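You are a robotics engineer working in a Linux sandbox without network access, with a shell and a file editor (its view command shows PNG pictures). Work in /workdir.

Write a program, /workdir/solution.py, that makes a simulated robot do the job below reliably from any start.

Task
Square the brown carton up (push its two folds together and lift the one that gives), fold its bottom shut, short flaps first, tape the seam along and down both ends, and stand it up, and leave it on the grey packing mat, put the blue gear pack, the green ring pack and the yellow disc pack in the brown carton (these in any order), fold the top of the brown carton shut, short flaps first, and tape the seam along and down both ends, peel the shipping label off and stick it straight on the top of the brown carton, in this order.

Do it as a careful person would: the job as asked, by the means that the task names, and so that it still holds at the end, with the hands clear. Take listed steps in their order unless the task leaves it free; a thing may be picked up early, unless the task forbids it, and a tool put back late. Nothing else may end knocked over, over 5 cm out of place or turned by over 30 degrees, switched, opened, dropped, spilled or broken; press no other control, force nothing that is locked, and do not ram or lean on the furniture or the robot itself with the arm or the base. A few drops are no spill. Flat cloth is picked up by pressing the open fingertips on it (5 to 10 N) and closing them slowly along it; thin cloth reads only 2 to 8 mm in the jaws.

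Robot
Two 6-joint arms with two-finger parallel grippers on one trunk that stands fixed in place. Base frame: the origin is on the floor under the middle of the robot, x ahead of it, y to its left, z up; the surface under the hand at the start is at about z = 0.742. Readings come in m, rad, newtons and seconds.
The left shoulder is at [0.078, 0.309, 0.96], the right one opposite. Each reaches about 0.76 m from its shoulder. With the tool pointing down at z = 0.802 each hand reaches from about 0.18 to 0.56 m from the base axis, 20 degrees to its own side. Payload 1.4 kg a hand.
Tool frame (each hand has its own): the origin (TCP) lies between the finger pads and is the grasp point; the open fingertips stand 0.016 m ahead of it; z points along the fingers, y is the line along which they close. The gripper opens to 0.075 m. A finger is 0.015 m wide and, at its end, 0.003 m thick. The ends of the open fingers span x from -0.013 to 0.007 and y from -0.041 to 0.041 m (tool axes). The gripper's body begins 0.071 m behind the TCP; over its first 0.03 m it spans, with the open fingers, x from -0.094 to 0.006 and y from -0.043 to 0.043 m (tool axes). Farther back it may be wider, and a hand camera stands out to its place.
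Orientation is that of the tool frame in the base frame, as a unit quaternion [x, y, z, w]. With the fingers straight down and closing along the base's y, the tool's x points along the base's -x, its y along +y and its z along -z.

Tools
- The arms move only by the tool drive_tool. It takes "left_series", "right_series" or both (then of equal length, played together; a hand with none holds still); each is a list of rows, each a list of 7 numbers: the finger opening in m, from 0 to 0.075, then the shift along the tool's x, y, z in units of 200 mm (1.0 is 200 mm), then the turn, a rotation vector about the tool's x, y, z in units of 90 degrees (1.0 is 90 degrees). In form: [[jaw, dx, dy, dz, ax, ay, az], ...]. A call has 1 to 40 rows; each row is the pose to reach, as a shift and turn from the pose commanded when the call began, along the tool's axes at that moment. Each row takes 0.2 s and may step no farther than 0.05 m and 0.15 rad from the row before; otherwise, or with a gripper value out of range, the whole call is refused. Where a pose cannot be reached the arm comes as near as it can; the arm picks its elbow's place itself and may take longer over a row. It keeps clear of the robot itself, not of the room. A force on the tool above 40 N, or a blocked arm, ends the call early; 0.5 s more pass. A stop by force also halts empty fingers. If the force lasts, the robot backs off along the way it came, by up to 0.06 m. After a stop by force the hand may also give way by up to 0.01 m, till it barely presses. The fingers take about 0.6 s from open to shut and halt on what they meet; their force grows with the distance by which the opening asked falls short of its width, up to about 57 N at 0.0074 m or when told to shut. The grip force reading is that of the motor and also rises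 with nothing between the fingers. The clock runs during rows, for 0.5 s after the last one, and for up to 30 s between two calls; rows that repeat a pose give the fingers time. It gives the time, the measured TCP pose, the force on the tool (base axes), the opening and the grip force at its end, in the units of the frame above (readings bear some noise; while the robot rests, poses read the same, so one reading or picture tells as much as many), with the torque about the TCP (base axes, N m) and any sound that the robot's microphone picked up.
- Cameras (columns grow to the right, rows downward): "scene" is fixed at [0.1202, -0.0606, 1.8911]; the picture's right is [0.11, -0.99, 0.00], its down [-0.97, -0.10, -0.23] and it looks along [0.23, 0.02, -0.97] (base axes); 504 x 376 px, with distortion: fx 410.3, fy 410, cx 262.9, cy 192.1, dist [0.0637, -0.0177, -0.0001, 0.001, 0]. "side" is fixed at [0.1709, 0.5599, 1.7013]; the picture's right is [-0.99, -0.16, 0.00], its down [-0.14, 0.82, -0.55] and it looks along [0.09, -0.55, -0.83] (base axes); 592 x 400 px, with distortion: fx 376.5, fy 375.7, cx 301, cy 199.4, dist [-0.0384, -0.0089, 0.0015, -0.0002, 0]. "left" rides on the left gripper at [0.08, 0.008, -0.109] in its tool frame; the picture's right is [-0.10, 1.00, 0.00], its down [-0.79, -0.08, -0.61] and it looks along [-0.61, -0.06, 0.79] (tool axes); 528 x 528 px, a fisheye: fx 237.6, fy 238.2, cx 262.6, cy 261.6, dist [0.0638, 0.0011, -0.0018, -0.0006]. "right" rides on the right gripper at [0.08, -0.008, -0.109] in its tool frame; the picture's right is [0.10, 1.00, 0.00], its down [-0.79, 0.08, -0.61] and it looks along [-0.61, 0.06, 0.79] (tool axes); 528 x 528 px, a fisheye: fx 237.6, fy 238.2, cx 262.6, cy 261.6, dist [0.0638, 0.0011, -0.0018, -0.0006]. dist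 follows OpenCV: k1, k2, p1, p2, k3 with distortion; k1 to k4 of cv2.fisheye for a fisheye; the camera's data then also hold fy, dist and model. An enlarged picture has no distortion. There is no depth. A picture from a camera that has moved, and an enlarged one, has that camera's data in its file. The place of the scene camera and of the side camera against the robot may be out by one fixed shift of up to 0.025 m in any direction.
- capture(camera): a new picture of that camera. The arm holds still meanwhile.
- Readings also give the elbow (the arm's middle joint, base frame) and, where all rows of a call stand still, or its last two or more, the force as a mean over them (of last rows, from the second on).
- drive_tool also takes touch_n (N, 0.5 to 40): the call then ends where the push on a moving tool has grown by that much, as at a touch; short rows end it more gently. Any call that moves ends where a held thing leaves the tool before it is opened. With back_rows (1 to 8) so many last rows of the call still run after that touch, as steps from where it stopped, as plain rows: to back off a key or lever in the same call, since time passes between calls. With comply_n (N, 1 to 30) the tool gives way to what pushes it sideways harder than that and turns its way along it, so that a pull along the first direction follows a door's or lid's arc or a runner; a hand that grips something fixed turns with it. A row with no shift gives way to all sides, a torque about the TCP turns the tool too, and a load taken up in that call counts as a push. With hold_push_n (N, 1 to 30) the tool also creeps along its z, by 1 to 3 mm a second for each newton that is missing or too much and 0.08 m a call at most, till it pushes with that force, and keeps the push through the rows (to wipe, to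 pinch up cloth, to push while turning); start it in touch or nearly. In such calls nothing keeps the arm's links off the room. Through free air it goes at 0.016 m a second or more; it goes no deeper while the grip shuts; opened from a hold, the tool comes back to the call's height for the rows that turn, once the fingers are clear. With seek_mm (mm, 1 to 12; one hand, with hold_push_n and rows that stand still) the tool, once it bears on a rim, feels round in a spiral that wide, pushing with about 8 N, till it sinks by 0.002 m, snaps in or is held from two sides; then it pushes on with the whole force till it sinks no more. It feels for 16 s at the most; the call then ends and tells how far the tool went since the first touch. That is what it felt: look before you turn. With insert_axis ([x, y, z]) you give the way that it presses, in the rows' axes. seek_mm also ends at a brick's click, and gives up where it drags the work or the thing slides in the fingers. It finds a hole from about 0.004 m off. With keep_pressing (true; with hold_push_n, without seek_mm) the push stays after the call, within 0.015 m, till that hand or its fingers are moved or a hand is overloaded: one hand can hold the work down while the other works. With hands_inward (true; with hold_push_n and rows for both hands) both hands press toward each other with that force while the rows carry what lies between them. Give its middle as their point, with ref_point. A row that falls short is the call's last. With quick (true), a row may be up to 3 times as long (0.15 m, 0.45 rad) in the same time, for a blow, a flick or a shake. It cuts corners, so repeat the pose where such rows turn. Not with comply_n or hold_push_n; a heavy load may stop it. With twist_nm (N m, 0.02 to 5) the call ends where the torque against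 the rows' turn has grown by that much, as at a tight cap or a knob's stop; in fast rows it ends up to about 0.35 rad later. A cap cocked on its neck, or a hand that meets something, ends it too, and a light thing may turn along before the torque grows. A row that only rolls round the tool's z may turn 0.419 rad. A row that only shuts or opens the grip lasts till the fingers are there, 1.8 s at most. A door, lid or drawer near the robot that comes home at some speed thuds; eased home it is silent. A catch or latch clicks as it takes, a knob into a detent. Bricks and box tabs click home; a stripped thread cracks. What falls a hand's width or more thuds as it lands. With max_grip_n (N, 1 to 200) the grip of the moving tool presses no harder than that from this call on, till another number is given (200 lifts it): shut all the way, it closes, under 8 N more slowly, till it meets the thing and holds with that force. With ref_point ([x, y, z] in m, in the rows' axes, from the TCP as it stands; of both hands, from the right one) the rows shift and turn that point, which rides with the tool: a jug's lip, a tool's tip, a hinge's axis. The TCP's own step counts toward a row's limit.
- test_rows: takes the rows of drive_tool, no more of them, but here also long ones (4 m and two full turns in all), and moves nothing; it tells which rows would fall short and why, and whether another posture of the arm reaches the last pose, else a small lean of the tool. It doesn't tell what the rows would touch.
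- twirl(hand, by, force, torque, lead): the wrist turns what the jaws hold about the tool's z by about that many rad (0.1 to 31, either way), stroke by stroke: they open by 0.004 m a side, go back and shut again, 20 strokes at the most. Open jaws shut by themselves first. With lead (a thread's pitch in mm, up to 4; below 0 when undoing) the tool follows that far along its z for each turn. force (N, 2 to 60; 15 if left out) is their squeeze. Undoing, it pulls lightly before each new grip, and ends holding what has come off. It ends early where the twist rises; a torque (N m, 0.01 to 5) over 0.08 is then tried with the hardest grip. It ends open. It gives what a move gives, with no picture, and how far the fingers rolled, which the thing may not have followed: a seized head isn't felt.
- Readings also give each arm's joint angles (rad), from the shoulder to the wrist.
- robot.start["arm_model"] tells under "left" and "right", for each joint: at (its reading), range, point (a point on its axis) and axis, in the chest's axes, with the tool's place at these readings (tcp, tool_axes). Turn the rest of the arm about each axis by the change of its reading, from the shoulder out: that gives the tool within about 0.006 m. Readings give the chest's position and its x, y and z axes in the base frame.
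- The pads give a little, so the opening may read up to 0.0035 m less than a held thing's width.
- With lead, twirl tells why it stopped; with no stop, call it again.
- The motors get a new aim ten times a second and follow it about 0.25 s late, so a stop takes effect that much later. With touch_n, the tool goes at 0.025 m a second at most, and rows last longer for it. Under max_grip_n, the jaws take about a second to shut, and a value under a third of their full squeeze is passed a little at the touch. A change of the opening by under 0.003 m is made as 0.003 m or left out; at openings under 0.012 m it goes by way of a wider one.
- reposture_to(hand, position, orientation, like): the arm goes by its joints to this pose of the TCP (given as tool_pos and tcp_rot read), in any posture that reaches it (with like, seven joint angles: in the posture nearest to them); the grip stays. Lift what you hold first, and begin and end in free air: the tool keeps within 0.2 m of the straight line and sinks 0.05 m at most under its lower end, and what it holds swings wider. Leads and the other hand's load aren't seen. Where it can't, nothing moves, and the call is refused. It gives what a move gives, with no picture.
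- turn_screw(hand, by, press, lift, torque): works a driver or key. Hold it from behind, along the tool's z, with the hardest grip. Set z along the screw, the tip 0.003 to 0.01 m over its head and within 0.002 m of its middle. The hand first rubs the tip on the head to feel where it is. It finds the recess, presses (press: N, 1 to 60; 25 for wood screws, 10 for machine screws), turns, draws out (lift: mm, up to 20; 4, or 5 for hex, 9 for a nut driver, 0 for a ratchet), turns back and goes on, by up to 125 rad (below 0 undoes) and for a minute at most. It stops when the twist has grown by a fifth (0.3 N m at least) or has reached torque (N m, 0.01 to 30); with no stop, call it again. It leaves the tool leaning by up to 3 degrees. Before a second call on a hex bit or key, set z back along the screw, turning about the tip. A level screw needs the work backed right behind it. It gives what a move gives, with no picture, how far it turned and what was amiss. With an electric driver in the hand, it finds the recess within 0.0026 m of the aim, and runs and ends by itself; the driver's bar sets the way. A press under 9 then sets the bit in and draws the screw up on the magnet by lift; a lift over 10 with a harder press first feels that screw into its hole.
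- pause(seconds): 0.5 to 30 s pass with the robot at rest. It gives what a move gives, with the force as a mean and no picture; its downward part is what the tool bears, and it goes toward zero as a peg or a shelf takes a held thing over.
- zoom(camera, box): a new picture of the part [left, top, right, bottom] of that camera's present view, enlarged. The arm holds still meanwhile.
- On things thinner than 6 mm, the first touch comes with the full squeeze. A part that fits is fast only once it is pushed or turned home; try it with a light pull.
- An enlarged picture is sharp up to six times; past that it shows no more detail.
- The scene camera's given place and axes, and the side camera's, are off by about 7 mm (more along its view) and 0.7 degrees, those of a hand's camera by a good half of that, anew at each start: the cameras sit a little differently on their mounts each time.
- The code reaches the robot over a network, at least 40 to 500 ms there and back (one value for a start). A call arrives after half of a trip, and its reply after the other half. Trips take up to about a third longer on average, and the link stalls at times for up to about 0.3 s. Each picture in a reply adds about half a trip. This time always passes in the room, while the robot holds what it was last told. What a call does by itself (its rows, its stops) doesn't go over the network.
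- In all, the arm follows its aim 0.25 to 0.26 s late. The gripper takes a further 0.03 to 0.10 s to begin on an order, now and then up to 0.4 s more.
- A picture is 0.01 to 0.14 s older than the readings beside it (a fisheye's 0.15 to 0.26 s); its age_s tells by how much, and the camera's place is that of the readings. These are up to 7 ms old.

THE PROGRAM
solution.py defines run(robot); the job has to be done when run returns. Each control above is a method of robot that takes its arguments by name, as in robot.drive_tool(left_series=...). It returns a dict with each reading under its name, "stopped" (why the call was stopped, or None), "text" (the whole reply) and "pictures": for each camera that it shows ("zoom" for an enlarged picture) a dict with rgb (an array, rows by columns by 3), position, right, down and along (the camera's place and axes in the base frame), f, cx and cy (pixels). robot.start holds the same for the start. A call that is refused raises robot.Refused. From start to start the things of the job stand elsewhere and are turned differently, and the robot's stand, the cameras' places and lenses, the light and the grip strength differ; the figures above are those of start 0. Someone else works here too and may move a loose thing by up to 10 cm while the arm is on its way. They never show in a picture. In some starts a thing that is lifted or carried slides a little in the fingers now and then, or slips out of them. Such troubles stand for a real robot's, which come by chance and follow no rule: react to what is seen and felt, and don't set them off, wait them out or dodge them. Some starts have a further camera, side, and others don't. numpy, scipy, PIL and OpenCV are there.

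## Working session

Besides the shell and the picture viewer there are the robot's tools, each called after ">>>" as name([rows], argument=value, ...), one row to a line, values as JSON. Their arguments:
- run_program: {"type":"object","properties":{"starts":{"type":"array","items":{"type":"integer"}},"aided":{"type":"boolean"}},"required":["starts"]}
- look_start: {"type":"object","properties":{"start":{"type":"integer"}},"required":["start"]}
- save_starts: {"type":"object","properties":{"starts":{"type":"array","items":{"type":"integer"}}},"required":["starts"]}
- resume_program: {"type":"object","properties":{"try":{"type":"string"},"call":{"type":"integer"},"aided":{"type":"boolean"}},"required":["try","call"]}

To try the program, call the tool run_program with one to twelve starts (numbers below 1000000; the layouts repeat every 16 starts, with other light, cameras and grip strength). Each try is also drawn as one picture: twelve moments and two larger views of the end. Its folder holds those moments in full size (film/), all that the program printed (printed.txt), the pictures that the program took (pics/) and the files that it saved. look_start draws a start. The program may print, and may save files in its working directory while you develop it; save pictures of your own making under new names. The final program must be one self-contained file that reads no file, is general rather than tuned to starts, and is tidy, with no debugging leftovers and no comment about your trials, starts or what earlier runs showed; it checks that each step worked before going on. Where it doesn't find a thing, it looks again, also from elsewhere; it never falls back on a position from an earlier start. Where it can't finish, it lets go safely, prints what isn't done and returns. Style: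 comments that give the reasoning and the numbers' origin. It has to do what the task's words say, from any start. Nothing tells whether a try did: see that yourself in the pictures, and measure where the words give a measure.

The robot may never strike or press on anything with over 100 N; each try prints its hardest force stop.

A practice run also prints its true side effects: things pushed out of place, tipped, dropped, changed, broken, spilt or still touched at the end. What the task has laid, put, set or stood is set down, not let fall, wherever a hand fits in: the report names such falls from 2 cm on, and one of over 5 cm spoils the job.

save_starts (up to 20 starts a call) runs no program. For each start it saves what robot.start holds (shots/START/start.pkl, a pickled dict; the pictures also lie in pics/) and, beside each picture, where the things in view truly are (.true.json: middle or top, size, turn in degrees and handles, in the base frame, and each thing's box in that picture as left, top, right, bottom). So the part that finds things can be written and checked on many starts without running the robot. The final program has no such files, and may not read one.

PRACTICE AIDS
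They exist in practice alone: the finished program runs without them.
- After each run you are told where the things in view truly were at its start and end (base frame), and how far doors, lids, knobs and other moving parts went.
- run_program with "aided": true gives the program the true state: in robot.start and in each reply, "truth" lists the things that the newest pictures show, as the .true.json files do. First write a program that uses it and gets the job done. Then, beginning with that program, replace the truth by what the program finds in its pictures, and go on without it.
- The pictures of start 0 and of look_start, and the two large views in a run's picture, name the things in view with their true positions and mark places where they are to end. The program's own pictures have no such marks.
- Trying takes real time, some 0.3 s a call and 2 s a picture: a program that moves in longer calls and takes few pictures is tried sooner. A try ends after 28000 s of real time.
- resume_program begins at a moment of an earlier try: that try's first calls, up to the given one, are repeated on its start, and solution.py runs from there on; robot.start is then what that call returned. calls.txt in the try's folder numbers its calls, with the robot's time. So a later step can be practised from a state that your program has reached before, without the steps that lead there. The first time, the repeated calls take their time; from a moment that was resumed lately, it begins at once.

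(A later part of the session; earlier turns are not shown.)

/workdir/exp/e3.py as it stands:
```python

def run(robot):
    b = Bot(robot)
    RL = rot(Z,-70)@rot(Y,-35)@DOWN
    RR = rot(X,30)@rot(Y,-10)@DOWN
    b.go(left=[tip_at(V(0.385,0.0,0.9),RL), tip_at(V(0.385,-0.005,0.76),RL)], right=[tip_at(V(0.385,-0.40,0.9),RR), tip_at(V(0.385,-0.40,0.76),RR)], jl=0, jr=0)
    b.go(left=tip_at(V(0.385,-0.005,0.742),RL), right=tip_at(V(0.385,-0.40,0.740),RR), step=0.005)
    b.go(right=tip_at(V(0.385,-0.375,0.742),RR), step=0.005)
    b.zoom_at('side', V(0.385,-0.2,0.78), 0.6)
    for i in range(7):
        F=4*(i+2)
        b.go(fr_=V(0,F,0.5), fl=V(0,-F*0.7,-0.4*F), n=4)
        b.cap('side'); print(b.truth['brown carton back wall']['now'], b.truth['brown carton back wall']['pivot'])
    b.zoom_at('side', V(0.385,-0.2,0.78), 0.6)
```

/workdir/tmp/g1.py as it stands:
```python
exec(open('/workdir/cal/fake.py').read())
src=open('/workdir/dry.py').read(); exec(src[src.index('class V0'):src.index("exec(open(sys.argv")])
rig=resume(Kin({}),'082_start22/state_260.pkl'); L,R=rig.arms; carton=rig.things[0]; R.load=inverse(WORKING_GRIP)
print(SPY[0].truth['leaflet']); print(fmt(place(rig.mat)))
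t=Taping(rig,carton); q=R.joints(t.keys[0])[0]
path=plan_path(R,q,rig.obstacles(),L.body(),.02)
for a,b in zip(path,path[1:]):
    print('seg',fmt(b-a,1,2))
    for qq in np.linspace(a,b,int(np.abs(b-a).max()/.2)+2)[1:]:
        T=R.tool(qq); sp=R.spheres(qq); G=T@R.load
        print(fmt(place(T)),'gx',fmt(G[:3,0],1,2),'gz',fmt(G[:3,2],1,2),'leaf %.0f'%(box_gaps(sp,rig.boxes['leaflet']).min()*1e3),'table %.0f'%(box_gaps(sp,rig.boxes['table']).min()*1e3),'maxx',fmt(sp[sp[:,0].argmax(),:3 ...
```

```bash
cd /workdir && cat prog/p8_fill.py
```

```text
# ---------------------------------------------------------------------------------------------------------
# The packs. The hand fits into the carton only straight down, lengthwise and within 0.009 m of its middle, and
# the short top flaps need both ends free. So the first long pack is pushed aside, the second one takes its
# place, and the small one goes on top of that.
# ---------------------------------------------------------------------------------------------------------
FLOOR = 0.007               # over the mat: two layers of flaps
PACK_OPENING, PACK_SQUEEZE = 0.066, 35
OVER_FLAPS = MAT_Z + 0.235  # a height of the TCP at which a held pack clears the open flaps


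def pack_grip(pack, tilt=0, along=0):
    """In the pack's frame: the fingers close across its width and reach 0.014 m down its sides."""
    return holding(np.multiply.outer(along, X) + Z * (pack.halves[0, 2] - 0.014), attitude(0, tilt))


def alike(pack, share):
    """One of the poses in which the pack would lie just as it does, for a share from 0 to 1."""
    count = 2 if pack.halves[0, 0] > 1.2 * pack.halves[0, 1] else 4
    return pack.pose @ pose(0 * Z, turn(Z, np.floor(share * count) * 360 / count))


def way_down(tools, lean):
    """From over the open flaps down to poses of the right hand. So high up, its wrist may have to lean outward."""
    outward = unit((place(tools) - ARM_BASE["right"]) * (1, 1, 0))
    tops = np.concatenate([(OVER_FLAPS - place(tools)[..., 2:]) * Z, np.cross(outward, Z) * np.radians(lean)[..., None]], -1)
    return np.stack([nudged(tools, tops * np.repeat(shares, 3)) for shares in ((1, 1), (0.65, 0.25), (0.3, 0), (0, 0))], -3)


def brushed(carton):
    """The carton's boxes, for a wrist that may brush the edges of the long flaps, which give."""
    return carton.posed(front=carton.angle("front") - 3, back=carton.angle("back") - 3).boxes()


def descend(rig, arm, top, bottom):
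    """Goes down into the carton bit by bit, and up again if the wrist lands on the edge of a flap."""
    rig.settle(arm, top, 0.002, step=0.015)
    for T in blend(top, bottom, np.linspace(0, 1, 5)[1:, None]):
        rig.move({arm: T}, step=0.012, least=2)
        if arm.lag()[2] < -0.012:
            rig.move({arm: top})
            raise Mishap("the wrist has met a flap")


def inside(carton, pack):
    """Where the pack lies in the carton (along, across, up), or None if it isn't in there."""
    at = carry(inverse(carton.foot), place(pack.pose))
    return at if (np.abs(at) < (LENGTH / 2, WIDTH / 2, 2 * SHORT_CREASE)).all() else None


def take_pack(rig, arm, pack, like, grip):
    pack.pose = like
    pick_up(rig, arm, pack, like @ grip, PACK_OPENING, 2 * pack.halves[0, 1], PACK_SQUEEZE)


def upright_grips(rig, pack, poses):
    """How well the right hand could take the pack from straight above at each of these poses."""
    grips = poses @ pack_grip(pack)
    return np.minimum(*(rig.freedom(rig.right, T, PACK_OPENING, but=[pack.name], beside=FAR_AWAY)
                        for T in (grips, poised(grips))))


def free_spots(rig, pack):
    """Poses on the table, the freest first: all of them, and those at which the right hand takes the pack upright."""
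    near = max(0.25, rig.mat[0, 3] - 0.18)      # the table ends 0.23 m before the mat's middle
    spots = flat_pose(*np.mgrid[near:near + 0.17:0.02, -0.08:0.24:0.02, 0:360:22.5].reshape(3, -1), pack.rest_z)
    gap = np.min([box_gaps(carry_spheres(spots, pack.spheres), box).min(1) for box in rig.obstacles([pack.name, "table"])], 0)
    spots = spots[np.argsort(-gap)][:max((gap > 0.025).sum(), 1)]
    return spots, spots[upright_grips(rig, pack, spots) > 0.6]


def bring_pack(rig, pack, spots):
    """A leaning hand reaches farther. It brings the pack to one of the spots."""
    def make(share, tilt, along, rank, way_round):
        likes, grips = alike(pack, share), pack_grip(pack, tilt, along * (pack.halves[0, 0] - 0.016))
        goals = spots[(rank * len(spots)).astype(int)] @ flat_pose(0, 0, 180 * (way_round > 0), 0)
        way = np.stack([likes @ grips, goals @ grips], 1)
        return np.concatenate([way, poised(way)], 1), likes, goals, grips

    arm, (_, like, goal, grip) = first_of(lambda arm: (arm, rig.plan(
        arm, f"bring the {pack.name}", make, [(0, 1), (-35, 10, 60), (-1, 0, 1), (0, 0, 0.999), (-1, 1)],
        dict.fromkeys(range(4), {}), gap=PACK_OPENING, but=[pack.name], beside=FAR_AWAY)), rig.arms)
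    rig.park(rig.other(arm))
    take_pack(rig, arm, pack, like, grip)
    rig.travel(arm, hovering(goal, 0.04) @ inverse(arm.load))
    set_down(rig, arm, goal, PACK_OPENING)


def lower_pack(rig, carton, across, floor):
    """Takes the held pack down through the middle of the opening, then over to `across`, and sets it down."""
    arm, pack = rig.right, rig.right.held
    opening = 2 * pack.halves[0, 1] + 0.007
    packs = [thing.name for thing in rig.things if thing.name.endswith("pack")]
    above = 0.005 * (floor == FLOOR)        # any deeper, the wrist would land on the edge of the front flap

    def make(way_round, along, middle, lean):
        # A pack that has sunk or tipped in the fingers touches down with its lowest corner.
        below = carry(arm.load, pack.halves[0] * list(itertools.product((-1, 1), repeat=3)))[:, 2].max()
        puts = pose(np.c_[along, middle, 0 * along + floor + below], attitude(180 * (way_round > 0), 0))
        return way_down(carton.foot @ hovering(puts, 0.014), lean), carton.foot @ shifted(puts, np.outer(across - middle, Y))

    def plan():
        return rig.plan(arm, f"put the {pack.name} in", make, [(-1, 1), (-0.012, 0, 0.012), (-0.01, 0, 0.01), (0, 0, 30)],
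                        dict.fromkeys(range(4), {}), gap=opening, but=["carton", *packs], touched=brushed(carton),
                        beside=FAR_AWAY)

    rig.travel(arm, plan()[0][0])
    see_held(rig, arm)
    confirm(rig, arm, carton)
    way, put = plan()
    arm.point = TIP
    rig.travel(arm, way[0])
    descend(rig, arm, way[1], blend(*way[2:], 0.6))
    rig.move({arm: hovering(put, 0.025)}, step=0.012)
    watch(rig, arm)  #dev
    set_down(rig, arm, put @ arm.load, opening, above)
    rig.move({arm: way[1::-1]}, step=0.02)


def look_inside(rig, carton, pack):
    """Looks from straight above, past the open flaps, and corrects the poses of the carton and of the pack."""
    arm = rig.right

    def make(azimuth, tilt, roll, height):
        tools = holding(carry(carton.foot, np.outer(height, Z)), attitude(azimuth, tilt, roll), camera_place(arm.name))
        return [only(in_sight(arm, tools, carton.corners()[:32]) > 0.95, tools[:, None])]

    tools, = rig.plan(arm, "look into the carton", make, [(-180, 180), (0, 15, 45), (-180, 180), (0.3, 0.34, 0.4)], {0: {}})
    rig.travel(arm, tools[0])
    view, before = take_view(rig, arm), carton.pose
    carton.fit([view], np.r_[on_table(0.01, 4), np.full(9, 2)], reaches=(14, 10, 7, 5, 3))
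    report(rig, carton, [view], (before, 0))  #dev
    pack.pose = carton.pose @ inverse(before) @ pack.pose
    old = pack.pose  #dev
    shift, yaw = (0.008, 8) if pack.share else (0.03, 45)       # one that has fallen in may lie anyhow
    pack.fit([view], np.r_[shift, shift, 0.003, np.radians([2, 2, yaw])], (1000, 300, 300))
    report(rig, pack, [view], (old, 0))  #dev


def push_aside(rig, carton, pack, side):
    """The shut fingertips go down beside the pack and push it to a long wall."""
    arm, (along, across, up) = rig.right, inside(carton, pack)
    behind, last = side * across - pack.halves[0, 1], WIDTH / 2 - 2 * pack.halves[0, 1]
    # 0.01 m above their end, where they meet the pack's edge, the fingers are 0.009 m thick on either side.
    track = np.array([(np.clip(along, -0.006, 0.006), side * b, up + pack.halves[0, 2] + z) for b, z in (
        (behind - 0.016, 0.01), (behind - 0.016, -0.01), (behind - 0.009, -0.01), (last - 0.009, -0.01), (last - 0.018, 0.01))])

    def make(way_round, first, second, lean):
        leans = side * (np.outer(first, (1, 1, 1, 0, 0)) + np.outer(second, (0, 0, 0, 1, 1)))
        way = carton.foot @ holding(track, turn(X, leans) @ attitude(180 * (way_round > 0), 0)[:, None])
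        return [np.concatenate([way_down(way[:, 0], lean), way[:, 1:-1], way_down(way[:, -1], lean)[:, ::-1]], 1)]

    way, = rig.plan(arm, f"push the {pack.name} aside", make, [(-1, 1), (-20, -5, 5), (-5, 0, 15), (0, 0, 30)],
                    dict.fromkeys((0, 1, 2, 4, 6, 9, 10), {}), 0.05, gap=0, but=["carton", pack.name],
                    touched=brushed(carton), beside=FAR_AWAY)
    arm.point = TIP
    rig.travel(arm, way[0], 0)
    descend(rig, arm, way[1], way[3])
    rig.settle(arm, way[3], 0.002)
    rig.move({arm: way[4:6]}, step=0.005)
    rig.move({arm: way[6]}, {arm: FRICTION * 9.81 * pack.mass * side * carton.pose[:3, 1]}, step=0.004, rest=3)
    watch(rig, arm)  #dev
    rig.move({arm: way[7:]}, {arm: np.zeros((4, 3))}, step=0.02, least=2)
    pack.pose = shifted(pack.pose, side * (last - behind) * carton.pose[:3, 1])


# ---------------------------------------------------------------------------------------------------------
# The label. The leaflet shows it square to the seam, between the seam and a long edge.
# ---------------------------------------------------------------------------------------------------------
class Labelling:
    """The plan to pinch the label where it sticks out of the feeder, peel it off and lay it on the carton. It clings
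    to the lower finger, so the other hand's fingertip holds it down while that finger draws back."""

    def __init__(self, rig, arm, feeder, carton):
        self.rig, self.arm, self.helper, self.feeder, self.carton = rig, arm, rig.other(arm), feeder, carton
        label = feeder.pose @ pose(LABEL_PLACE)

        def make(along, azimuth, tilt, side, across, way_round):
            pinches, roll = np.outer(along, X) - 0.012 * Y, 90 * np.sign(side)
            peel = label @ holding(pinches, attitude(90 + azimuth, tilt, roll))
            spots = carton.pose @ flat_pose(0, np.sign(across) * 0.036, np.sign(way_round) * 90, LONG_CREASE + THICK / 2)
            # The label curls a little toward the fingers, so these land 0.005 m nearer to its middle.
            lay = spots @ holding(pinches + vec(0, 0.005, 0.003), attitude(90 + azimuth, 55, roll))
            return np.stack([peel @ pose(-0.04 * Z), peel, shifted(peel, 0.03 * Z - 0.01 * label[:3, 1]),
                             shifted(peel, 0.08 * Z - 0.03 * label[:3, 1]), hovering(lay, 0.04), lay], 1), spots

        self.way, self.spot = rig.plan(
            arm, "peel the label", make, [(-0.02, 0, 0.02), (-75, 0, 75), (45, 60, 80), (-1, 1), (-1, 1), (-1, 1)],
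            {0: {}, 1: {"touched": feeder.boxes()[:1], "but": ["feeder"]}, 3: {}, 4: {},
             5: {"gap": 0, "touched": carton.boxes(), "but": ["carton"], "tip": 0.05}}, gap=0.02, beside=FAR_AWAY)

    def peel(self):
        rig, arm = self.rig, self.arm
        arm.point = TIP
        rig.park(self.helper)
        rig.travel(arm, self.way[0], 0.02)
        way = confirm(rig, arm, self.feeder) @ self.way[:4]
        rig.settle(arm, way[1], step=0.01)
        rig.set_jaw(arm, 0, max_grip_n=200)
        note('   label gap', arm.gap)  #dev
        rig.move({arm: way[2]}, step=0.005)
        rig.move({arm: way[3]}, step=0.01)

    def plan_presses(self, spots, beside):
        def make(azimuth, tilt, roll):
            R = attitude(azimuth, tilt, roll)
            way = holding(carry(self.spot, spots), R[:, None], leading(R, -Z)[:, None])
            return np.concatenate([hovering(way[:, :1], 0.02), way], 1), leading(R, -Z)

        return self.rig.plan(self.helper, "press the label", make, [(-180, 180), (0, 25, 45), (-180, 180)],
                             dict.fromkeys((0, 1, len(spots)), {}), gap=0, but=["carton"], touched=self.carton.boxes(),
                             beside=beside)

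    def stick(self):
        rig, arm, helper = self.rig, self.arm, self.helper
        rig.travel(arm, self.way[4])
        moved = confirm(rig, arm, self.carton)
        lay, self.spot = moved @ self.way[5], moved @ self.spot
        spheres, ahead = arm.spheres(arm.joints(lay)[0], 0.012), unit(lay[:3, 2] * (1, 1, 0))
        press, helper.point = self.plan_presses([carry(inverse(self.spot), carry(lay, TIP) + 0.021 * ahead) * (1, 1, 0)],
                                                spheres[norm(spheres[:, :3] - place(lay)) > 0.03])
        rig.settle(arm, hovering(lay, 0.012), step=0.01)
        rig.move({arm: hovering(lay, 0.004)}, step=0.003, rest=1)
        rig.move({arm: lay}, {arm: -2 * Z}, step=0.003, rest=2)
        rig.travel(helper, press[0], 0)
        rig.move({helper: press[1]}, step=0.005)
        rig.move({helper: press[1]}, {helper: -8 * Z}, least=3, rest=1)
        watch(rig, arm, helper)  #dev
        rig.move({arm: hovering(lay, 0.002)}, {arm: 0 * Z}, rest=1)
        rig.set_jaw(arm, 0.012)
        rig.shift(arm, 0.003 * Z - 0.036 * ahead, step=0.003, rest=1)
        rig.shift(arm, 0.03 * Z - 0.03 * ahead, step=0.01)
        rig.move({helper: press[0]}, {helper: 0 * Z}, least=2)
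        rig.park(arm)

    def smooth(self):
        """Dabs the label down, from its middle to its corners."""
        rig, helper = self.rig, self.helper
        spots = [(x, y, 0) for x in (0, -0.026, 0.026) for y in (-0.013, 0.013)]
        presses, helper.point = self.plan_presses(spots, self.arm.body())
        rig.travel(helper, presses[0], 0)
        for T in presses[1:]:
            rig.move({helper: [hovering(T, 0.012), T, T, T, hovering(T, 0.012)]},
                     {helper: np.outer((0, 0, -8, -8, 0), Z)}, step=0.008, least=2)


def label_shows(rig, carton):
    """Whether half a label's area or more of the carton's top shows white."""
    cell = 0.004
    top = carry(carton.pose, np.mgrid[-0.1:0.1:cell, -0.068:0.07:cell, 0:1].reshape(3, -1).T + Z * (LONG_CREASE + THICK / 2))
    view = look_from(rig, rig.right, top[::20], (0.18, 0.3), (60, 90))
    area = (view.shows(top, "white") > 0).sum() * cell ** 2
    note('   white area %.2f' % (area / (4 * LABEL_HALF[0] * LABEL_HALF[1]))); report(rig, carton, [view], (carton.pose, 0))  #dev
    return area > 0.5 * 4 * LABEL_HALF[0] * LABEL_HALF[1]
```

```bash
cd /workdir && cat prog/p5_carton.py; cat prog/pz_dev.py; cat exp/g1.py; cat tmp/e3.py
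```

```text
# ---------------------------------------------------------------------------------------------------------
# Handling the carton
# ---------------------------------------------------------------------------------------------------------
def see_carton(rig, carton, shift=0.008, yaw=4, shear=3, scan=(), others=()):
    views = see(rig, carton, rig.arms, shift, yaw, np.r_[shear, np.full(8, 2)], scan, others)
    if carton.standing and carton.pose[1, 0] > 0:       # the front is the long wall that faces the robot
        vars(carton).update(vars(carton.half_turned()))
    return views


def check_carton(rig, arm, carton):
    """A last look from where the hand waits, since someone may have moved the carton meanwhile. From so near, little
    of it may show, so it counts as moved only if it fits clearly better elsewhere."""
    views, here, there, loose = [take_view(rig, arm)], copy.copy(carton), copy.copy(carton), np.full(9, 2)
    here.fit(views, np.r_[on_table(0.002, 1), loose], reaches=(8, 5, 3))
    merit = here.merit(views)
    checked(rig, carton, here, views, merit)  #dev
    if merit < 0.45:
        there.fit(views, np.r_[on_table(0.05, 10), loose], (1000, 400, 400, 400), (12, 8, 5, 3))
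        note('      elsewhere %.2f' % there.merit(views), fmt(place(there.pose) - place(carton.pose)))  #dev
        if there.merit(views) > merit + 0.25 and norm(place(there.pose) - place(carton.pose)) > 0.015:
            raise Mishap("the carton is no longer where it was")


def pinch(rig, arm, way):
    """Closes on a flap at the second pose of the way, from where the hand waits at the first."""
    arm.point, opening = 0 * Z, arm.jaw
    rig.move({arm: way[1]}, step=0.012, rest=1)
    rig.set_jaw(arm, 0, max_grip_n=200)
    if not 0.0005 < arm.gap < 0.007:        # the card reads about 0.003
        rig.set_jaw(arm, opening)
        rig.move({arm: way[0]})
        raise Mishap("the flap wasn't caught")


def toward_leaflet(rig, carton, feet):
    """By how much the carton, in these poses, comes too near the leaflet's foot. That lies 0.19 m behind the mat's
    middle and to the right of it."""
    corners = carry(inverse(rig.mat) @ feet @ inverse(carton.foot), carton.corners())
    return np.where(corners[..., 1] < 0.05, corners[..., 0] - 0.18, 0).max(1)


def slide_flat(rig, carton, goal):
    """Takes the flat carton between two fingertips, by its folds or its flaps' edges, and slides it toward the
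    goal, turning it by 40 degrees at most. Pressed on from above, it would stick to the mat."""
    by = np.clip(wrap(heading(goal[:3, 0]) - carton.yaw), -40, 40)
    flanks = np.array([(x, y, -1) for x in (0, -1) for y in (-0.47, 0.47)]).T      # the shut fingers' edges

    def grip(arm, feet, quarters, offset, choosy):
        rightward, forward = (turn(Z, -90 * quarters) @ v for v in (X, Y))
        inward = -MIRROR[arm.name] * rightward
        spot = offset * forward - inward * (LONG_CREASE + FLAP if quarters % 2 else (LENGTH + WIDTH) / 2)
        low = spot[0] < -0.1        # the right part of the flat stands 5 mm off the mat
        spot[2] = 0 if low else 0.0055
        track = np.vstack([carry(feet[0], spot - 0.016 * inward + [0.035 * Z, 0 * Z]), carry(feet, spot)])
        normals, ahead = axes(feet) @ inward, track[-1] - track[2]

        def make(azimuth, tilt, roll):
            R = attitude(heading(track[4] - ARM_BASE[arm.name]) + azimuth, tilt, roll)
            points = leading(R, normals[2])
            rise = rise_of(R, points)
            # The tip has to meet the low edge with its very end, or with a flank that doesn't hang over it.
            good = ((normals[::4] @ R @ flanks / (R @ flanks)[:, 2:]).max((1, 2)) < 0.3) & (rise < 0.0045 - 0.0025 * low)
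            # A finger that is pushed along point first digs in where it touches the mat.
            firm = gripping(R, normals[0]) & gripping(R, normals[-1]) & (R[..., 2] @ ahead < 0.15 * norm(ahead) + 0.003)
            return only(good & (firm | (not choosy)), holding(track + rise[:, None, None] * Z, R[:, None], points[:, None])), points

        return *rig.plan(arm, "slide the carton", make, [(-140, 0, 140), (0, 25, 55), (-180, 180)],
                         dict.fromkeys((0, 1, 4, 6), {}), gap=0, but=["carton"], beside=FAR_AWAY), normals, 3 * normals - 1.5 * low * Z

    def plan(option):
        choosy, share, quarters, offset = option
        feet = blend(carton.foot, flat_pose(*place(goal)[:2], carton.yaw + by, MAT_Z), np.linspace(0, share, 5)[:, None])
        excess = toward_leaflet(rig, carton, feet)
        feet = shifted(feet, -np.outer(np.maximum(excess - max(excess[0], 0), 0), X))
        return {arm: grip(arm, feet, quarters, offset, choosy) for arm in rig.arms}, feet[-1]

    askew = (carton.yaw + by / 2 + 90) / 90
    sides = sorted((n for n in range(-4, 5) if abs(n - askew) < 0.7), key=lambda n: abs(n - askew))
    grips, end = first_of(plan, list(itertools.product((True, False), (1, 0.5), sides, (0, -0.045, 0.045, -0.09, 0.09))))
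    for arm, (way, arm.point, _, _) in grips.items():
        rig.travel(arm, way[0], 0)
        check_carton(rig, arm, carton)
        rig.settle(arm, way[1], step=0.012)
    rig.move({arm: shifted(way[2], 0.003 * normals[0]) for arm, (way, _, normals, _) in grips.items()},
             {arm: pushes[0] * Z for arm, (_, _, _, pushes) in grips.items()}, step=0.005)
    rig.move({arm: way[2:] for arm, (way, _, _, _) in grips.items()},
             {arm: pushes for arm, (_, _, _, pushes) in grips.items()}, step=0.01, least=3, rest=2)
    for _ in range(2):      # friction holds the soft arms back along the carton's edges
        along = np.cross(Z, grips[rig.left][2][-1])
        behind = {arm: along * (along @ (carry(way[-1], arm.point) - arm.where())) for arm, (way, _, _, _) in grips.items()}
        note('   lag', *(fmt(b) + fmt(-arm.lag()) + fmt(arm.force, 1) for arm, b in behind.items()))  #dev
        if max(map(norm, behind.values())) > 0.004:
            rig.move({arm: shifted(arm.aim, lag) for arm, lag in behind.items()}, step=0.005, rest=1)
    rig.move({arm: shifted(way[-1], np.array([0 * Z, -0.01 * normals[-1], 0.04 * Z - 0.01 * normals[-1]]))
              for arm, (way, _, normals, _) in grips.items()}, {arm: np.zeros((3, 3)) for arm in grips}, least=2)
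    carton.lay(*place(end)[:2], heading(end[:3, 0]), False)


def plan_squaring(rig, carton, enough=0):
    """The lower long flap stands 4 mm proud of the short flap above it. The left fingertip pins that ledge
    while the right hand pushes the right fold in and lifts it. The creases spring back by about 50 degrees,
    so the walls are led on to their stop at 135. Gives each hand's way and the point of it that touches."""
    left, right = rig.arms
    shear = carton.form[0]
    wall = carton.foot @ pose(-X * WIDTH / 2 * cosd(shear))     # under the middle of the front wall
    ledge = -SHORT_CREASE - FLAP
    swept = wall @ pose((-0.1, 0, 0.08)), vec(0.2, -ledge, 0.07)        # by the rising flaps

    def make_pin(along, azimuth, tilt, roll):
        # The tip slides in just over the lower flap, till it has pushed the edge of the upper one on by 3 mm.
        R = attitude(carton.yaw + azimuth, tilt, roll)
        points = leading(R, wall[:3, 1])
        spots = np.c_[along, 0 * along + ledge, 0.0045 + rise_of(R, points)]
        track = spots[:, None] + [(0, -0.018, 0.025), (0, -0.014, 0), (0, 0.003, 0)]
        return holding(carry(wall, track), R[:, None], points[:, None]), points

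    pin = rig.plan(left, "pin the carton", make_pin, [(-0.03, 0.015, 0.022), (45, 65, 85), (35, 50, 56), (-105, -90, -75)],
                   {0: {}, 1: {}, 2: {"touched": [swept]}}, enough, gap=0, but=["carton"], beside=FAR_AWAY)

    # The lower one of the open right fingers slips under the fold and follows the right wall round its crease.
    angles = np.linspace(max(shear - 10, 0), 138, 15)
    radius = WIDTH - 0.012 - 0.0002 * np.minimum(angles, 90)
    arc = np.c_[LENGTH / 2 + radius * cosd(angles), 0 * angles, 0.003 + radius * sind(angles)]
    arc = np.vstack([arc[0] + (0.03, 0, 0.025), arc[0] + X * 0.027, arc])

    lower = TIP - Y * (OPEN / 2 + 0.0015)

    def make_lift(across, azimuth, tilt):
        return [holding(carry(wall, across[:, None, None] * Y + arc), attitude(carton.yaw + azimuth, tilt, -90)[:, None], lower)]

    lift = rig.plan(right, "lift the fold", make_lift, [(-0.04, -0.025, 0), (110, 135, 140), (35, 45, 55)],
                    {0: {"but": ()}, 1: {}, 2: {}, 11: {}, 16: {}}, enough, gap=OPEN, but=["carton"],
                    beside=left.spheres(left.joints(pin[0][2])[0], 0))
    return pin, (*lift, lower), wall, angles


def square_up(rig, carton):
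    (left, right), shear = rig.arms, carton.angle("shear")
    (pin, left.point), (lift, right.point), wall, angles = plan_squaring(rig, carton)
    # Each of the four creases resists with some 0.2 N m more once it has yielded.
    pushes = np.interp(angles, (20, 90), (0, 5))[:, None] * np.c_[-sind(angles), 0 * angles, cosd(angles)] @ axes(wall).T
    rig.travel(right, lift[0], OPEN)
    rig.travel(left, pin[0], 0)
    for arm in right, left:
        check_carton(rig, arm, carton)
    rig.settle(left, pin[1], step=0.012)
    rig.shift(left, place(pin[2]) - place(pin[1]), step=0.004)
    rig.move({left: shifted(pin[2], -Z * 0.002)}, {left: 2 * wall[:3, 1] - 8 * Z}, least=4, rest=1)
    rig.settle(right, lift[1], step=0.012)
    rig.move({right: lift[2:6]}, {right: pushes[:4]}, step=0.005, rest=1)
    rig.move({right: lift[6:]}, {right: pushes[4:]}, step=0.008, rest=6)
    watch(rig, right, left)  #dev
    back = [k for k in range(13, -1, -1) if angles[k] > 65]
    rig.move({right: lift[2:][back]}, {right: 0 * Z}, step=0.012)
    rig.move({left: [pin[2], pin[0]], right: [right.aim, shifted(right.aim, wall[:3, 0] * 0.03)]},
             {left: np.zeros((2, 3))}, least=2)
    carton.pose = shifted(carton.pose, wall[:3, 0] * WIDTH / 2 * (cosd(84) - cosd(shear)))
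    carton.form = carton.posed(shear=84).form


def stand_up(rig, carton, goal):
    """The right hand pinches the upper long flap, carries the lying carton to the goal and swings it up onto its
    far end. The wrist can't make the whole quarter turn, so the hand begins ahead of the flap. In the air the
    carton's weight bends that flap by some 11 degrees; it lands on its front edge and is tipped upright on that."""
    arm = rig.right
    edge = vec(0, -WIDTH / 2 - THICK, -LONG_CREASE - (THICK / 2 if carton.form[5] > 45 else FLAP))
    angles, lifts = vec(0, 15, 35, 55, 70, 70, 80, 90), vec(0, 0.02, 0.035, 0.035, 0.03, 0, 0, 0)
    edges = blend(carton.foot @ pose(-Y * edge[2]), goal @ pose(Y * edge[1]), vec(0, 0.05, 0.4, 0.8, 1, 1, 1, 1)[:, None])
    poses = edges @ pose(np.outer(lifts, Z), turn(X, 90 - angles)) @ pose(-edge)
    crease = vec(WIDTH / 2 * cosd(carton.form[0]), WIDTH / 2 + THICK / 2, LONG_CREASE)
    level = carton.pose @ pose(crease, turn(X, carton.form[3]))

    def make(along, height, swing, ahead, behind, side):
        grips = pose(np.c_[along, 0 * along, height], turn(Y, swing) @ turn(Z, (side > 0) * 180) @ DOWN)
        leads = (np.outer(ahead, (1, 0.8, 0.4, 0, 0, 0, 0, 0)) - np.outer(behind, (0, 0, 0, 0, 0, 0, 0.4, 1))
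                 + (0, 3, 8, 12, 11, 8, 3, 0))
        ways = poses @ pose(crease, turn(X, -leads)) @ grips[:, None]
        first, back = pose(place(level @ grips), axes(ways[:, 0])), (FLAP + 0.026 - height)[:, None]
        return [np.concatenate([shifted(first, back * level[:3, 2])[:, None], first[:, None], ways,
                                shifted(ways[:, -1], back * (Z - 0.5 * goal[:3, 1]))[:, None]], 1)]

    way, = rig.plan(arm, "stand the carton up", make,
                    [(-0.05, 0.01, 0.07), (0.03, 0.042, 0.055), (-25, 0, 45), (15, 22, 32), (0, 2, 14), (-1, 1)],
                    {0: {}, 1: {"but": ()}, 3: {}, 6: {}, 9: {}, 10: {}}, gap=0.06, but=["carton"], beside=FAR_AWAY)
    arm.point = 0 * Z
    rig.park(rig.left)
    rig.travel(arm, way[0], 0.06)
    check_carton(rig, arm, carton)
    pinch(rig, arm, way)
    rig.move({arm: way[2:7]}, step=0.012, rest=2)
    watch(rig, arm)  #dev
    rig.move({arm: way[7:-1]}, step=0.008, rest=2)
    watch(rig, arm)  #dev
    rig.set_jaw(arm, 0.04)
    rig.move({arm: way[-1]})
    carton.lay(*place(goal)[:2], heading(goal[:3, 0]), True)


def roll_over(rig, carton, goal):
    """Two fingertips squeeze the end walls of the half-shut carton at its centre of mass, 0.012 m toward its open
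    end. They lift it and turn a quarter turn with it, its top away from the robot; their pads' friction is enough to
    take it along."""
    axle = pose(carry(carton.pose, (0.012 if carton.form[5] > 45 else -0.012) * Z), turn(Z, wrap(carton.yaw + 90, 180) - 90))
    corners = carry(inverse(axle), carton.corners())
    # The wrists can't make the whole turn; the mat tips the carton through the last 15 degrees.
    frames = blend(axle, goal, np.linspace(0, 1, 5)[:, None]) @ pose(0 * Z, turn(X, -np.linspace(0, 75, 5)))
    frames[:, 2, 3] = MAT_Z + 0.014 - (axes(frames) @ corners.T)[:, 2].min(1)
    frames = np.array([axle, *frames, frames[-1]])
    frames[-1, 2, 3] = MAT_Z - 0.004 + corners[:, 1].max()

    def grip(arm):
        inward = -MIRROR[arm.name] * X
        walls, normals = frames @ pose(-inward * (LENGTH / 2 + THICK)), axes(frames) @ inward
        first, last = (shifted(walls[k], 0.02 * Z - 0.03 * normals[k]) for k in (0, -1))
        track = np.array([first, *walls, last])

        def make(ahead, tilt, roll):
            R = turn(X, ahead) @ attitude(heading(inward), tilt, roll)
            points = leading(R, inward)
            return only(gripping(R, inward) & (inward @ R[..., 2].T > 0.55), track @ holding(0 * Z, R, points)[:, None]), points

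        checks = {k: {"touched": [(frames[np.clip(k - 1, 0, 6)], vec(LENGTH / 2 + THICK, 0.125, 0.125))]}
                  for k in (0, 1, 2, 4, 6, 7, 8)}
        return *rig.plan(arm, "roll the carton over", make, [(20, 65, 110), (33, 42, 50), (-180, 180)], checks,
                         gap=0, but=["carton"], beside=FAR_AWAY), normals

    def lead(part, squeeze, **options):
        rig.move({arm: way[1:-1][part] for arm, (way, _, _) in grips.items()},
                 {arm: squeeze * (inward[part] + 0.1 * Z) for arm, (_, _, inward) in grips.items()}, **options)
        swung(rig)  #dev
        # Without the carton between them, the soft arms close in by 0.03 m.
        return norm(rig.left.where() - rig.right.where()) > LENGTH - 0.01

    grips = {arm: grip(arm) for arm in rig.arms}
    for arm, (way, arm.point, inward) in grips.items():
        rig.travel(arm, way[0], 0)
        check_carton(rig, arm, carton)
        rig.settle(arm, shifted(way[1], -0.008 * inward[0]), 0.002, step=0.012)
    lead(0, 1, step=0.004)
    held = (lead(0, 6, least=3, rest=1) and lead(1, 6, step=0.008) and lead(slice(2, 6), 6, least=5, rest=1)
            and lead(6, 6, step=0.006, rest=2))
    rig.move({arm: arm.aim for arm in grips}, dict.fromkeys(grips, 0 * Z), least=3)
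    rig.move({arm: shifted(arm.aim, place(way[-1]) - place(way[-2])) for arm, (way, _, _) in grips.items()}, step=0.01)
    vars(carton).update(vars(carton.tumbled()[2 if carton.standing else 0]))
    carton.lay(*place(goal)[:2], heading(goal[:3, 0]), carton.standing)
    if not held:
        raise Mishap("the carton has slipped")


# ---- development only
import sys, pickle, glob, os, time as _time
np.set_printoptions(precision=4, suppress=True, linewidth=200)
LEVEL = 1; SPY = [None]; STOP = [99]
import builtins
def to_file():
    """everything printed goes to log.txt; troubles are also printed"""
    def p(*a, **k):
        with open('log.txt', 'a') as h: builtins.print(*a, file=h)
        if str(a[0]).startswith(('Trouble', 'Not done', 'The job', 'END')): builtins.print(SPY[0].n, str(a[0])[:150].replace('Trouble with the step ', ''), *a[1:])
    globals()['print'] = p
def note(*a, level=1):
    if level <= LEVEL: print(*a)
class Spy:
    """wraps the robot: keeps truth, prints odd lines"""
    def __init__(s, robot, n=0):
        s.r = robot; s.fake = 0; s.truth = {}; s.start = robot.start; s.Refused = robot.Refused; s.n = n; s.last = robot.start; s.note(robot.start); s.t0 = _time.time(); SPY[0] = s
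    def note(s, r):
        for t in r.get('truth') or []: s.truth[t['name']] = t
        if 'time' in r: s.last = r
    def __getattr__(s, k):
        f = getattr(s.r, k)
        def g(**kw):
            s.n += 1; r = f(**kw); s.note(r)
            extra = [l[:150] for l in r['text'].split('\n') if l and not l.startswith(('time', 'left_', 'right_', 'chest', 'left joints', 'right joints', 'stops so far', 'heard: rip'))]
            if extra and k == 'drive_tool': print('   >>', s.n, extra)
            return r
        return g
def pack_view(v): return dict(lens=v.lens, frame=v.frame, white=v.white, shown=np.packbits(v.shown), fit=v.fit)
def unpack_view(d):
    v = View(d['lens'], d['frame']); v.white = d['white']; v.shown = np.unpackbits(d['shown'])[:v.shown.size].reshape(v.shown.shape); v.fit = d['fit']; return v
def fmt(v, k=1e3, n=0): return '[' + ' '.join('%.*f' % (n, x * k) for x in np.ravel(v)) + ']'
class _P(pickle.Pickler):
    def persistent_id(s, o):
        if isinstance(o, Spy): return ('spy',)
        if isinstance(o, type) and globals().get(o.__name__) is o and o.__name__ in ('Rig', 'Arm', 'Thing', 'Carton', 'Job', 'View'): return ('cls', o.__name__)
class _U(pickle.Unpickler):
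    def persistent_load(s, p): return SPY[0] if p[0] == 'spy' else globals()[p[1]]
def dump(o, f):
    with open(f, 'wb') as h: _P(h).dump(o)
def undump(f):
    with open(f, 'rb') as h: return _U(h).load()
def mark(job, name):
    s = SPY[0]; note('== %s at call %d, t %.0f, real %.0f' % (name, s.n, s.last['time'], _time.time() - s.t0)); sys.stdout.flush()
    if not getattr(s, 'fake', 0): dump((job, s.truth), 'state_%d.pkl' % s.n)
def resume(robot, f):
    s = Spy(robot, int(f.split('_')[-1][:-4])); job, t = undump('/workdir/runs/' + f); s.truth = {**t, **s.truth}; upgrade(job); return job
def to_model(rig): return rig.mat @ pose(-vec(*SPY[0].truth['grey packing mat']['top']))
def angles():
    T = SPY[0].truth; return ' '.join(''.join(w[0] for w in k.split()[2:]) + '=%.0f' % t['now'] for k, t in sorted(T.items(), key=lambda kt: kt[0].split()[::-1]) if k.startswith('brown carton') and 'now' in t)
def peek(rig, what, cam='scene'):
    if LEVEL < 2 or getattr(SPY[0], 'fake', 0): return
    rig.read(rig.robot.capture(camera=cam)); t = SPY[0].truth.get('brown carton')
    if t: print('   peek', what, t['centre'], t['yaw'], t['tilt'], angles())
def report(rig, thing, views, before):
    s = SPY[0]
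    if getattr(s, 'fake', 0): return
    dump(dict(views=[pack_view(v) for v in views], thing=thing, before=before, truth=s.truth, mat=rig.mat), 'look_%d.pkl' % s.n)
    note('  saw', s.n, thing.name, '%.2f' % thing.share, fmt(place(thing.pose)), 'yaw %.1f' % heading(thing.pose[:3, 0]), fmt(thing.form, 1), 'moved', fmt(place(thing.pose) - place(before[0])), fmt(np.degrees(twist_between(before[0], thing.pose)[3:]), 1, 1))
    t = s.truth.get('brown carton')
    if t and thing.name == 'carton':
        F = thing.pose @ thing.layout(thing.form); p = carry(to_model(rig), vec(*t['centre'])); d = place(F[[0, 2]]) - p; k = norm(d).argmin()
        note('      err', fmt(d[k], n=1), '%.1f' % wrap(thing.yaw - heading(rig.mat[:3, 0]) - t['yaw'], 180), angles())
def true_pose(rig, name, k='centre'):
    t = SPY[0].truth[name]; return to_model(rig) @ pose(vec(*t[k]), turn(Z, t['yaw']))
def watch(rig, *arms, level=2):
    """pictures that don't teach the model, and how each arm stands against its aim"""
    if LEVEL < level or SPY[0].fake: return
    for a in arms: rig.read(rig.robot.capture(camera=a.name))
    print('   watch', SPY[0].n, *(a.name[0] + fmt(a.where() - carry(a.aim, a.point)) + fmt(a.force, 1) for a in arms), angles())
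FREE = []
def explain(rig, arm, what, way, free, values, checks, scene):
    FREE.append((free, arm.name[0] + '.' + what))
    if not (LEVEL >= 3 or LEVEL >= 1 and free < 0.3): return
    o = []
    for T, (k, special) in zip(way, checks.items()):
        s = {**scene, **special}; f = rig.freedom(arm, T[None], **s)[0]; q, room = arm.joints(T); sp = arm.spheres(q, s.get('gap')); but = s.get('but', ())
        if f > free + .1 or f > .9: continue
        d = {n: box_gaps(sp, b) for n, b in rig.boxes.items() if n not in but and n != 'table'}
        d.update({t.name.split()[0] + str(j): box_gaps(sp, b) for t in rig.things if t.name not in but for j, b in enumerate(t.boxes())})
        behind = (carry(T, TIP) - sp[:, :3]) @ T[:3, 2]; behind[HAND_SPHERES:] = 1
        d.update({'T%d' % j: np.where(behind < s.get('tip', .02), 1, box_gaps(sp, b)) for j, b in enumerate([*s.get('touched', ()), rig.boxes['table']])})
        am = np.clip(.2 * behind, .005, .02); n = min(d, key=lambda n: (d[n] / am).min()); i = (d[n] / am).argmin()
        other = s.get('beside'); ap = sphere_gap(sp, rig.other(arm).body() if other is None else other)
        m = np.r_[q - arm.error[:6] - JOINT_LOW, JOINT_HIGH - q + arm.error[:6]]; j = 'reach' if m.min() > room + 1e-6 else 'j%d%s' % (m.argmin() % 6 + 1, '-+'[m.argmin() // 6])
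        o.append('%d:%s' % (k, j if abs(room / .2 - f) < 1e-6 else 'arm%.0f#%d' % (ap * 1e3, np.argmin([sphere_gap(x[None], rig.other(arm).body() if other is None else other) for x in sp])) if abs((ap - .01) / .03 - f) < 1e-6 else '%s#%d=%.0f' % (n, i, d[n][i] * 1e3)))
    print('   plan %s %s %.2f' % (arm.name[0], what, free), '[' + ' '.join('%.0f' % (v * 1e3 if abs(v) < .3 else v) for v in values) + ']', *o)
def zoom(rig, arm, p, size):
    if SPY[0].fake: return
    v = take_view(rig, arm); px = v.project(p); d = norm(p - place(v.frame)); h = min(max(v.lens['f'] * size / d / 2, 30), 200); px = np.clip(px, h, 527 - h)
    rig.robot.zoom(camera=arm.name, box=[int(px[0] - h), int(px[1] - h), int(px[0] + h), int(px[1] + h)]); return v
TRACE = [0]
def brief(rig):
    t = SPY[0].truth.get('brown carton'); return '%s %.0f t%.0f ' % (fmt(t['centre']), t['yaw'], t['tilt']) + ' '.join(a for a in angles().split() if a[1] in TRACE[1:] or a[1] == 'w' and a[0] == 'r')
def traced(rig, arms, k):
    if not TRACE[0] or SPY[0].fake: return
    if k % TRACE[0] == 0: rig.read(rig.robot.capture(camera='scene'))
    print('    t', SPY[0].n, k, *(a.name[0] + fmt(-a.lag()) + 'F' + fmt(a.push, 1) for a in arms), brief(rig) if k % TRACE[0] == 0 else '')

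def upgrade(rig):
    """states saved by earlier versions"""
    if not hasattr(rig, 'tries'): rig.tries = 0
    rig = getattr(rig, 'rig', rig)
    for a in rig.arms:
        if not hasattr(a, 'idle'): a.idle = False
        if not hasattr(a, 'held'): a.held, a.load = None, np.eye(4)
        if not hasattr(a, 'source'): a.source = None
    for t in rig.things:
        n = new_gun() if t.name == 'gun' else new_pack(t.name.split()[0]) if 'pack' in t.name else new_feeder() if t.name == 'feeder' else Carton()
        for k in ('mass', 'spheres'): setattr(t, k, getattr(n, k))
def taped(rig, t, name, T):
    if not TRACE[0] or SPY[0].fake: return
    a = t.arm; TRACE.append(0); k = TRACE.count(0)
    if k % TRACE[0] == 0: rig.read(rig.robot.capture(camera='scene'))
    print('   ', SPY[0].n, name, fmt(carry(inverse(t.top), carry(T, a.point))[::2]), fmt((a.where() - carry(T, a.point)) @ axes(t.top)), fmt(t.lead @ axes(t.top)), 'rip' * any('rip' in l for l in rig.heard), brief(rig) if k % TRACE[0] == 0 else '')
def held(rig, t, angle, miss, lead):
    if not TRACE[0] or SPY[0].fake: return
    print('    h', SPY[0].n, '%.0f' % angle, fmt(-miss @ axes(t.top)), '%.0f' % (lead * 1e3), fmt(rig.left.push, 1), shot(rig) if angle > 50 else '')
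def swung(rig, n=1):
    if not TRACE[0] or SPY[0].fake: return
    for k in range(n):
        rig.read(rig.robot.capture(camera='scene')); t = SPY[0].truth['brown carton']; print('   swing', SPY[0].n, fmt(t['centre']), t['yaw'], t['tilt'], *(a.name[0] + fmt(-a.lag()) for a in rig.arms))
def pick(robot, table):
    """resumes from the state whose time is nearest: {time: (file, function)}"""
    f, g = table[min(table, key=lambda t: abs(t - robot.start['time']))]; job = resume(robot, f); g(job, job.rig); print('cpu %.0f real %.0f' % (_time.process_time(), _time.time() - SPY[0].t0))
def shot(rig, cam='scene'):
    if not SPY[0].fake: rig.read(rig.robot.capture(camera=cam))
    return brief(rig)
def lags(rig): return ' '.join(a.name[0] + fmt(-a.lag()) + 'F' + fmt(a.force, 1) for a in rig.arms)
def spy_moves(rig, cam='scene', only_push=False):
    """prints every move"""
    old = Rig.move
    def move(self, ways, pushes=None, *a, **k):
        old(self, ways, pushes, *a, **k)
        if not only_push or any(norm(a.push) > 0 for a in self.arms): print('    m', SPY[0].n, *(a.name[0] + fmt(a.where()) + fmt(-a.lag()) + 'F' + fmt(a.push, 1) for a in ways), shot(self, cam) if cam else '')
    Rig.move = move
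def checked(rig, carton, here, views, merit):
    if SPY[0].fake: return
    dump(dict(views=[pack_view(v) for v in views], thing=carton, before=(carton.pose, carton.form), truth=SPY[0].truth, mat=rig.mat), 'check_%d.pkl' % SPY[0].n)
    note('    check', SPY[0].n, '%.2f %.2f' % (here.share, merit), fmt(place(here.pose) - place(carton.pose)))
SPOIL = [0]
def pinned(rig, carton, wall, angle):
    if SPY[0].fake: return
    views = [take_view(rig, a) for a in rig.arms[:1 + (angle > 0)]]
    dump(dict(views=[pack_view(v) for v in views], thing=carton, wall=wall, angle=angle, truth=SPY[0].truth, mat=rig.mat), 'pin_%d.pkl' % SPY[0].n)
    print('    pin', SPY[0].n, '%.0f' % angle, fmt(carry(inverse(wall), rig.left.where()), n=1), lags(rig), brief(rig))
    if angle > 0 and SPOIL[0]:
        SPOIL[0] = 0; T = rig.right.aim; rig.move({rig.right: shifted(T, -.06 * Z + .01 * wall[:3, 0])}, {rig.right: 0 * Z}, step=.008); rig.shift(rig.right, .04 * wall[:3, 0]); raise Mishap('spoilt')
def strip_seen(rig, carton, view, contrast, way):
    if SPY[0].fake: contrast[:] = 1; return
    dump(dict(views=[pack_view(view)], thing=carton, truth=SPY[0].truth, mat=rig.mat), 'strip_%d.pkl' % SPY[0].n)
    print('   strip', SPY[0].n, fmt(contrast, 100), fmt(way, 1, 2))

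def spied(name, cam='scene'):
    """logs every move made inside the function of that name"""
    owner, key = (globals(), name) if '.' not in name else (None, name.split('.')[1])
    f = globals()[name] if owner else getattr(globals()[name.split('.')[0]], key)
    def g(*a, **k):
        global LEVEL
        old, lv = Rig.move, LEVEL; print('  >', name); spy_moves(None, cam); LEVEL = 3
        try: return f(*a, **k)
        finally: Rig.move = old; LEVEL = lv
    if owner: owner[key] = g
    else: setattr(globals()[name.split('.')[0]], key, g)
class Enough(Exception): pass
def capped(troubles=6, real=3900):
    global back_off
    old, n, oldm = back_off, [0], Rig.move
    def g(rig):
        n[0] += 1
        if n[0] > troubles: raise Enough('troubles')
        old(rig)
    back_off = g
    olde = Job.empty_hands
    def e(s):
        if _time.time() - SPY[0].t0 > real: raise Enough('time')
        olde(s)
    Job.empty_hands = e
def run(robot):
    global LEVEL; LEVEL=1; TRACE[:]=[6,'b','t']; to_file(); STOP[0]=99; capped()
    spy = Spy(robot)
    try: Job(spy).work()
    except Enough as e: print('END', e)
    except Exception:
        import traceback; print('END', traceback.format_exc()[-600:])
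    print('END real %.0f cpu %.0f'%(_time.time()-SPY[0].t0,_time.process_time()))
exec(open('/workdir/cal/replay.py').read())
SPY[0]=None
ims=[]
for f in sys.argv[1:]:
    d=undump('/workdir/runs/'+f+'.pkl'); c=d['thing']
    for v in map(unpack_view,d['views']):
        ims.append(crop(v,place(c.pose)+.04*Z,.42,[(outl(c,v),(0,0,255))],px=330))
sheet(ims,4)
```

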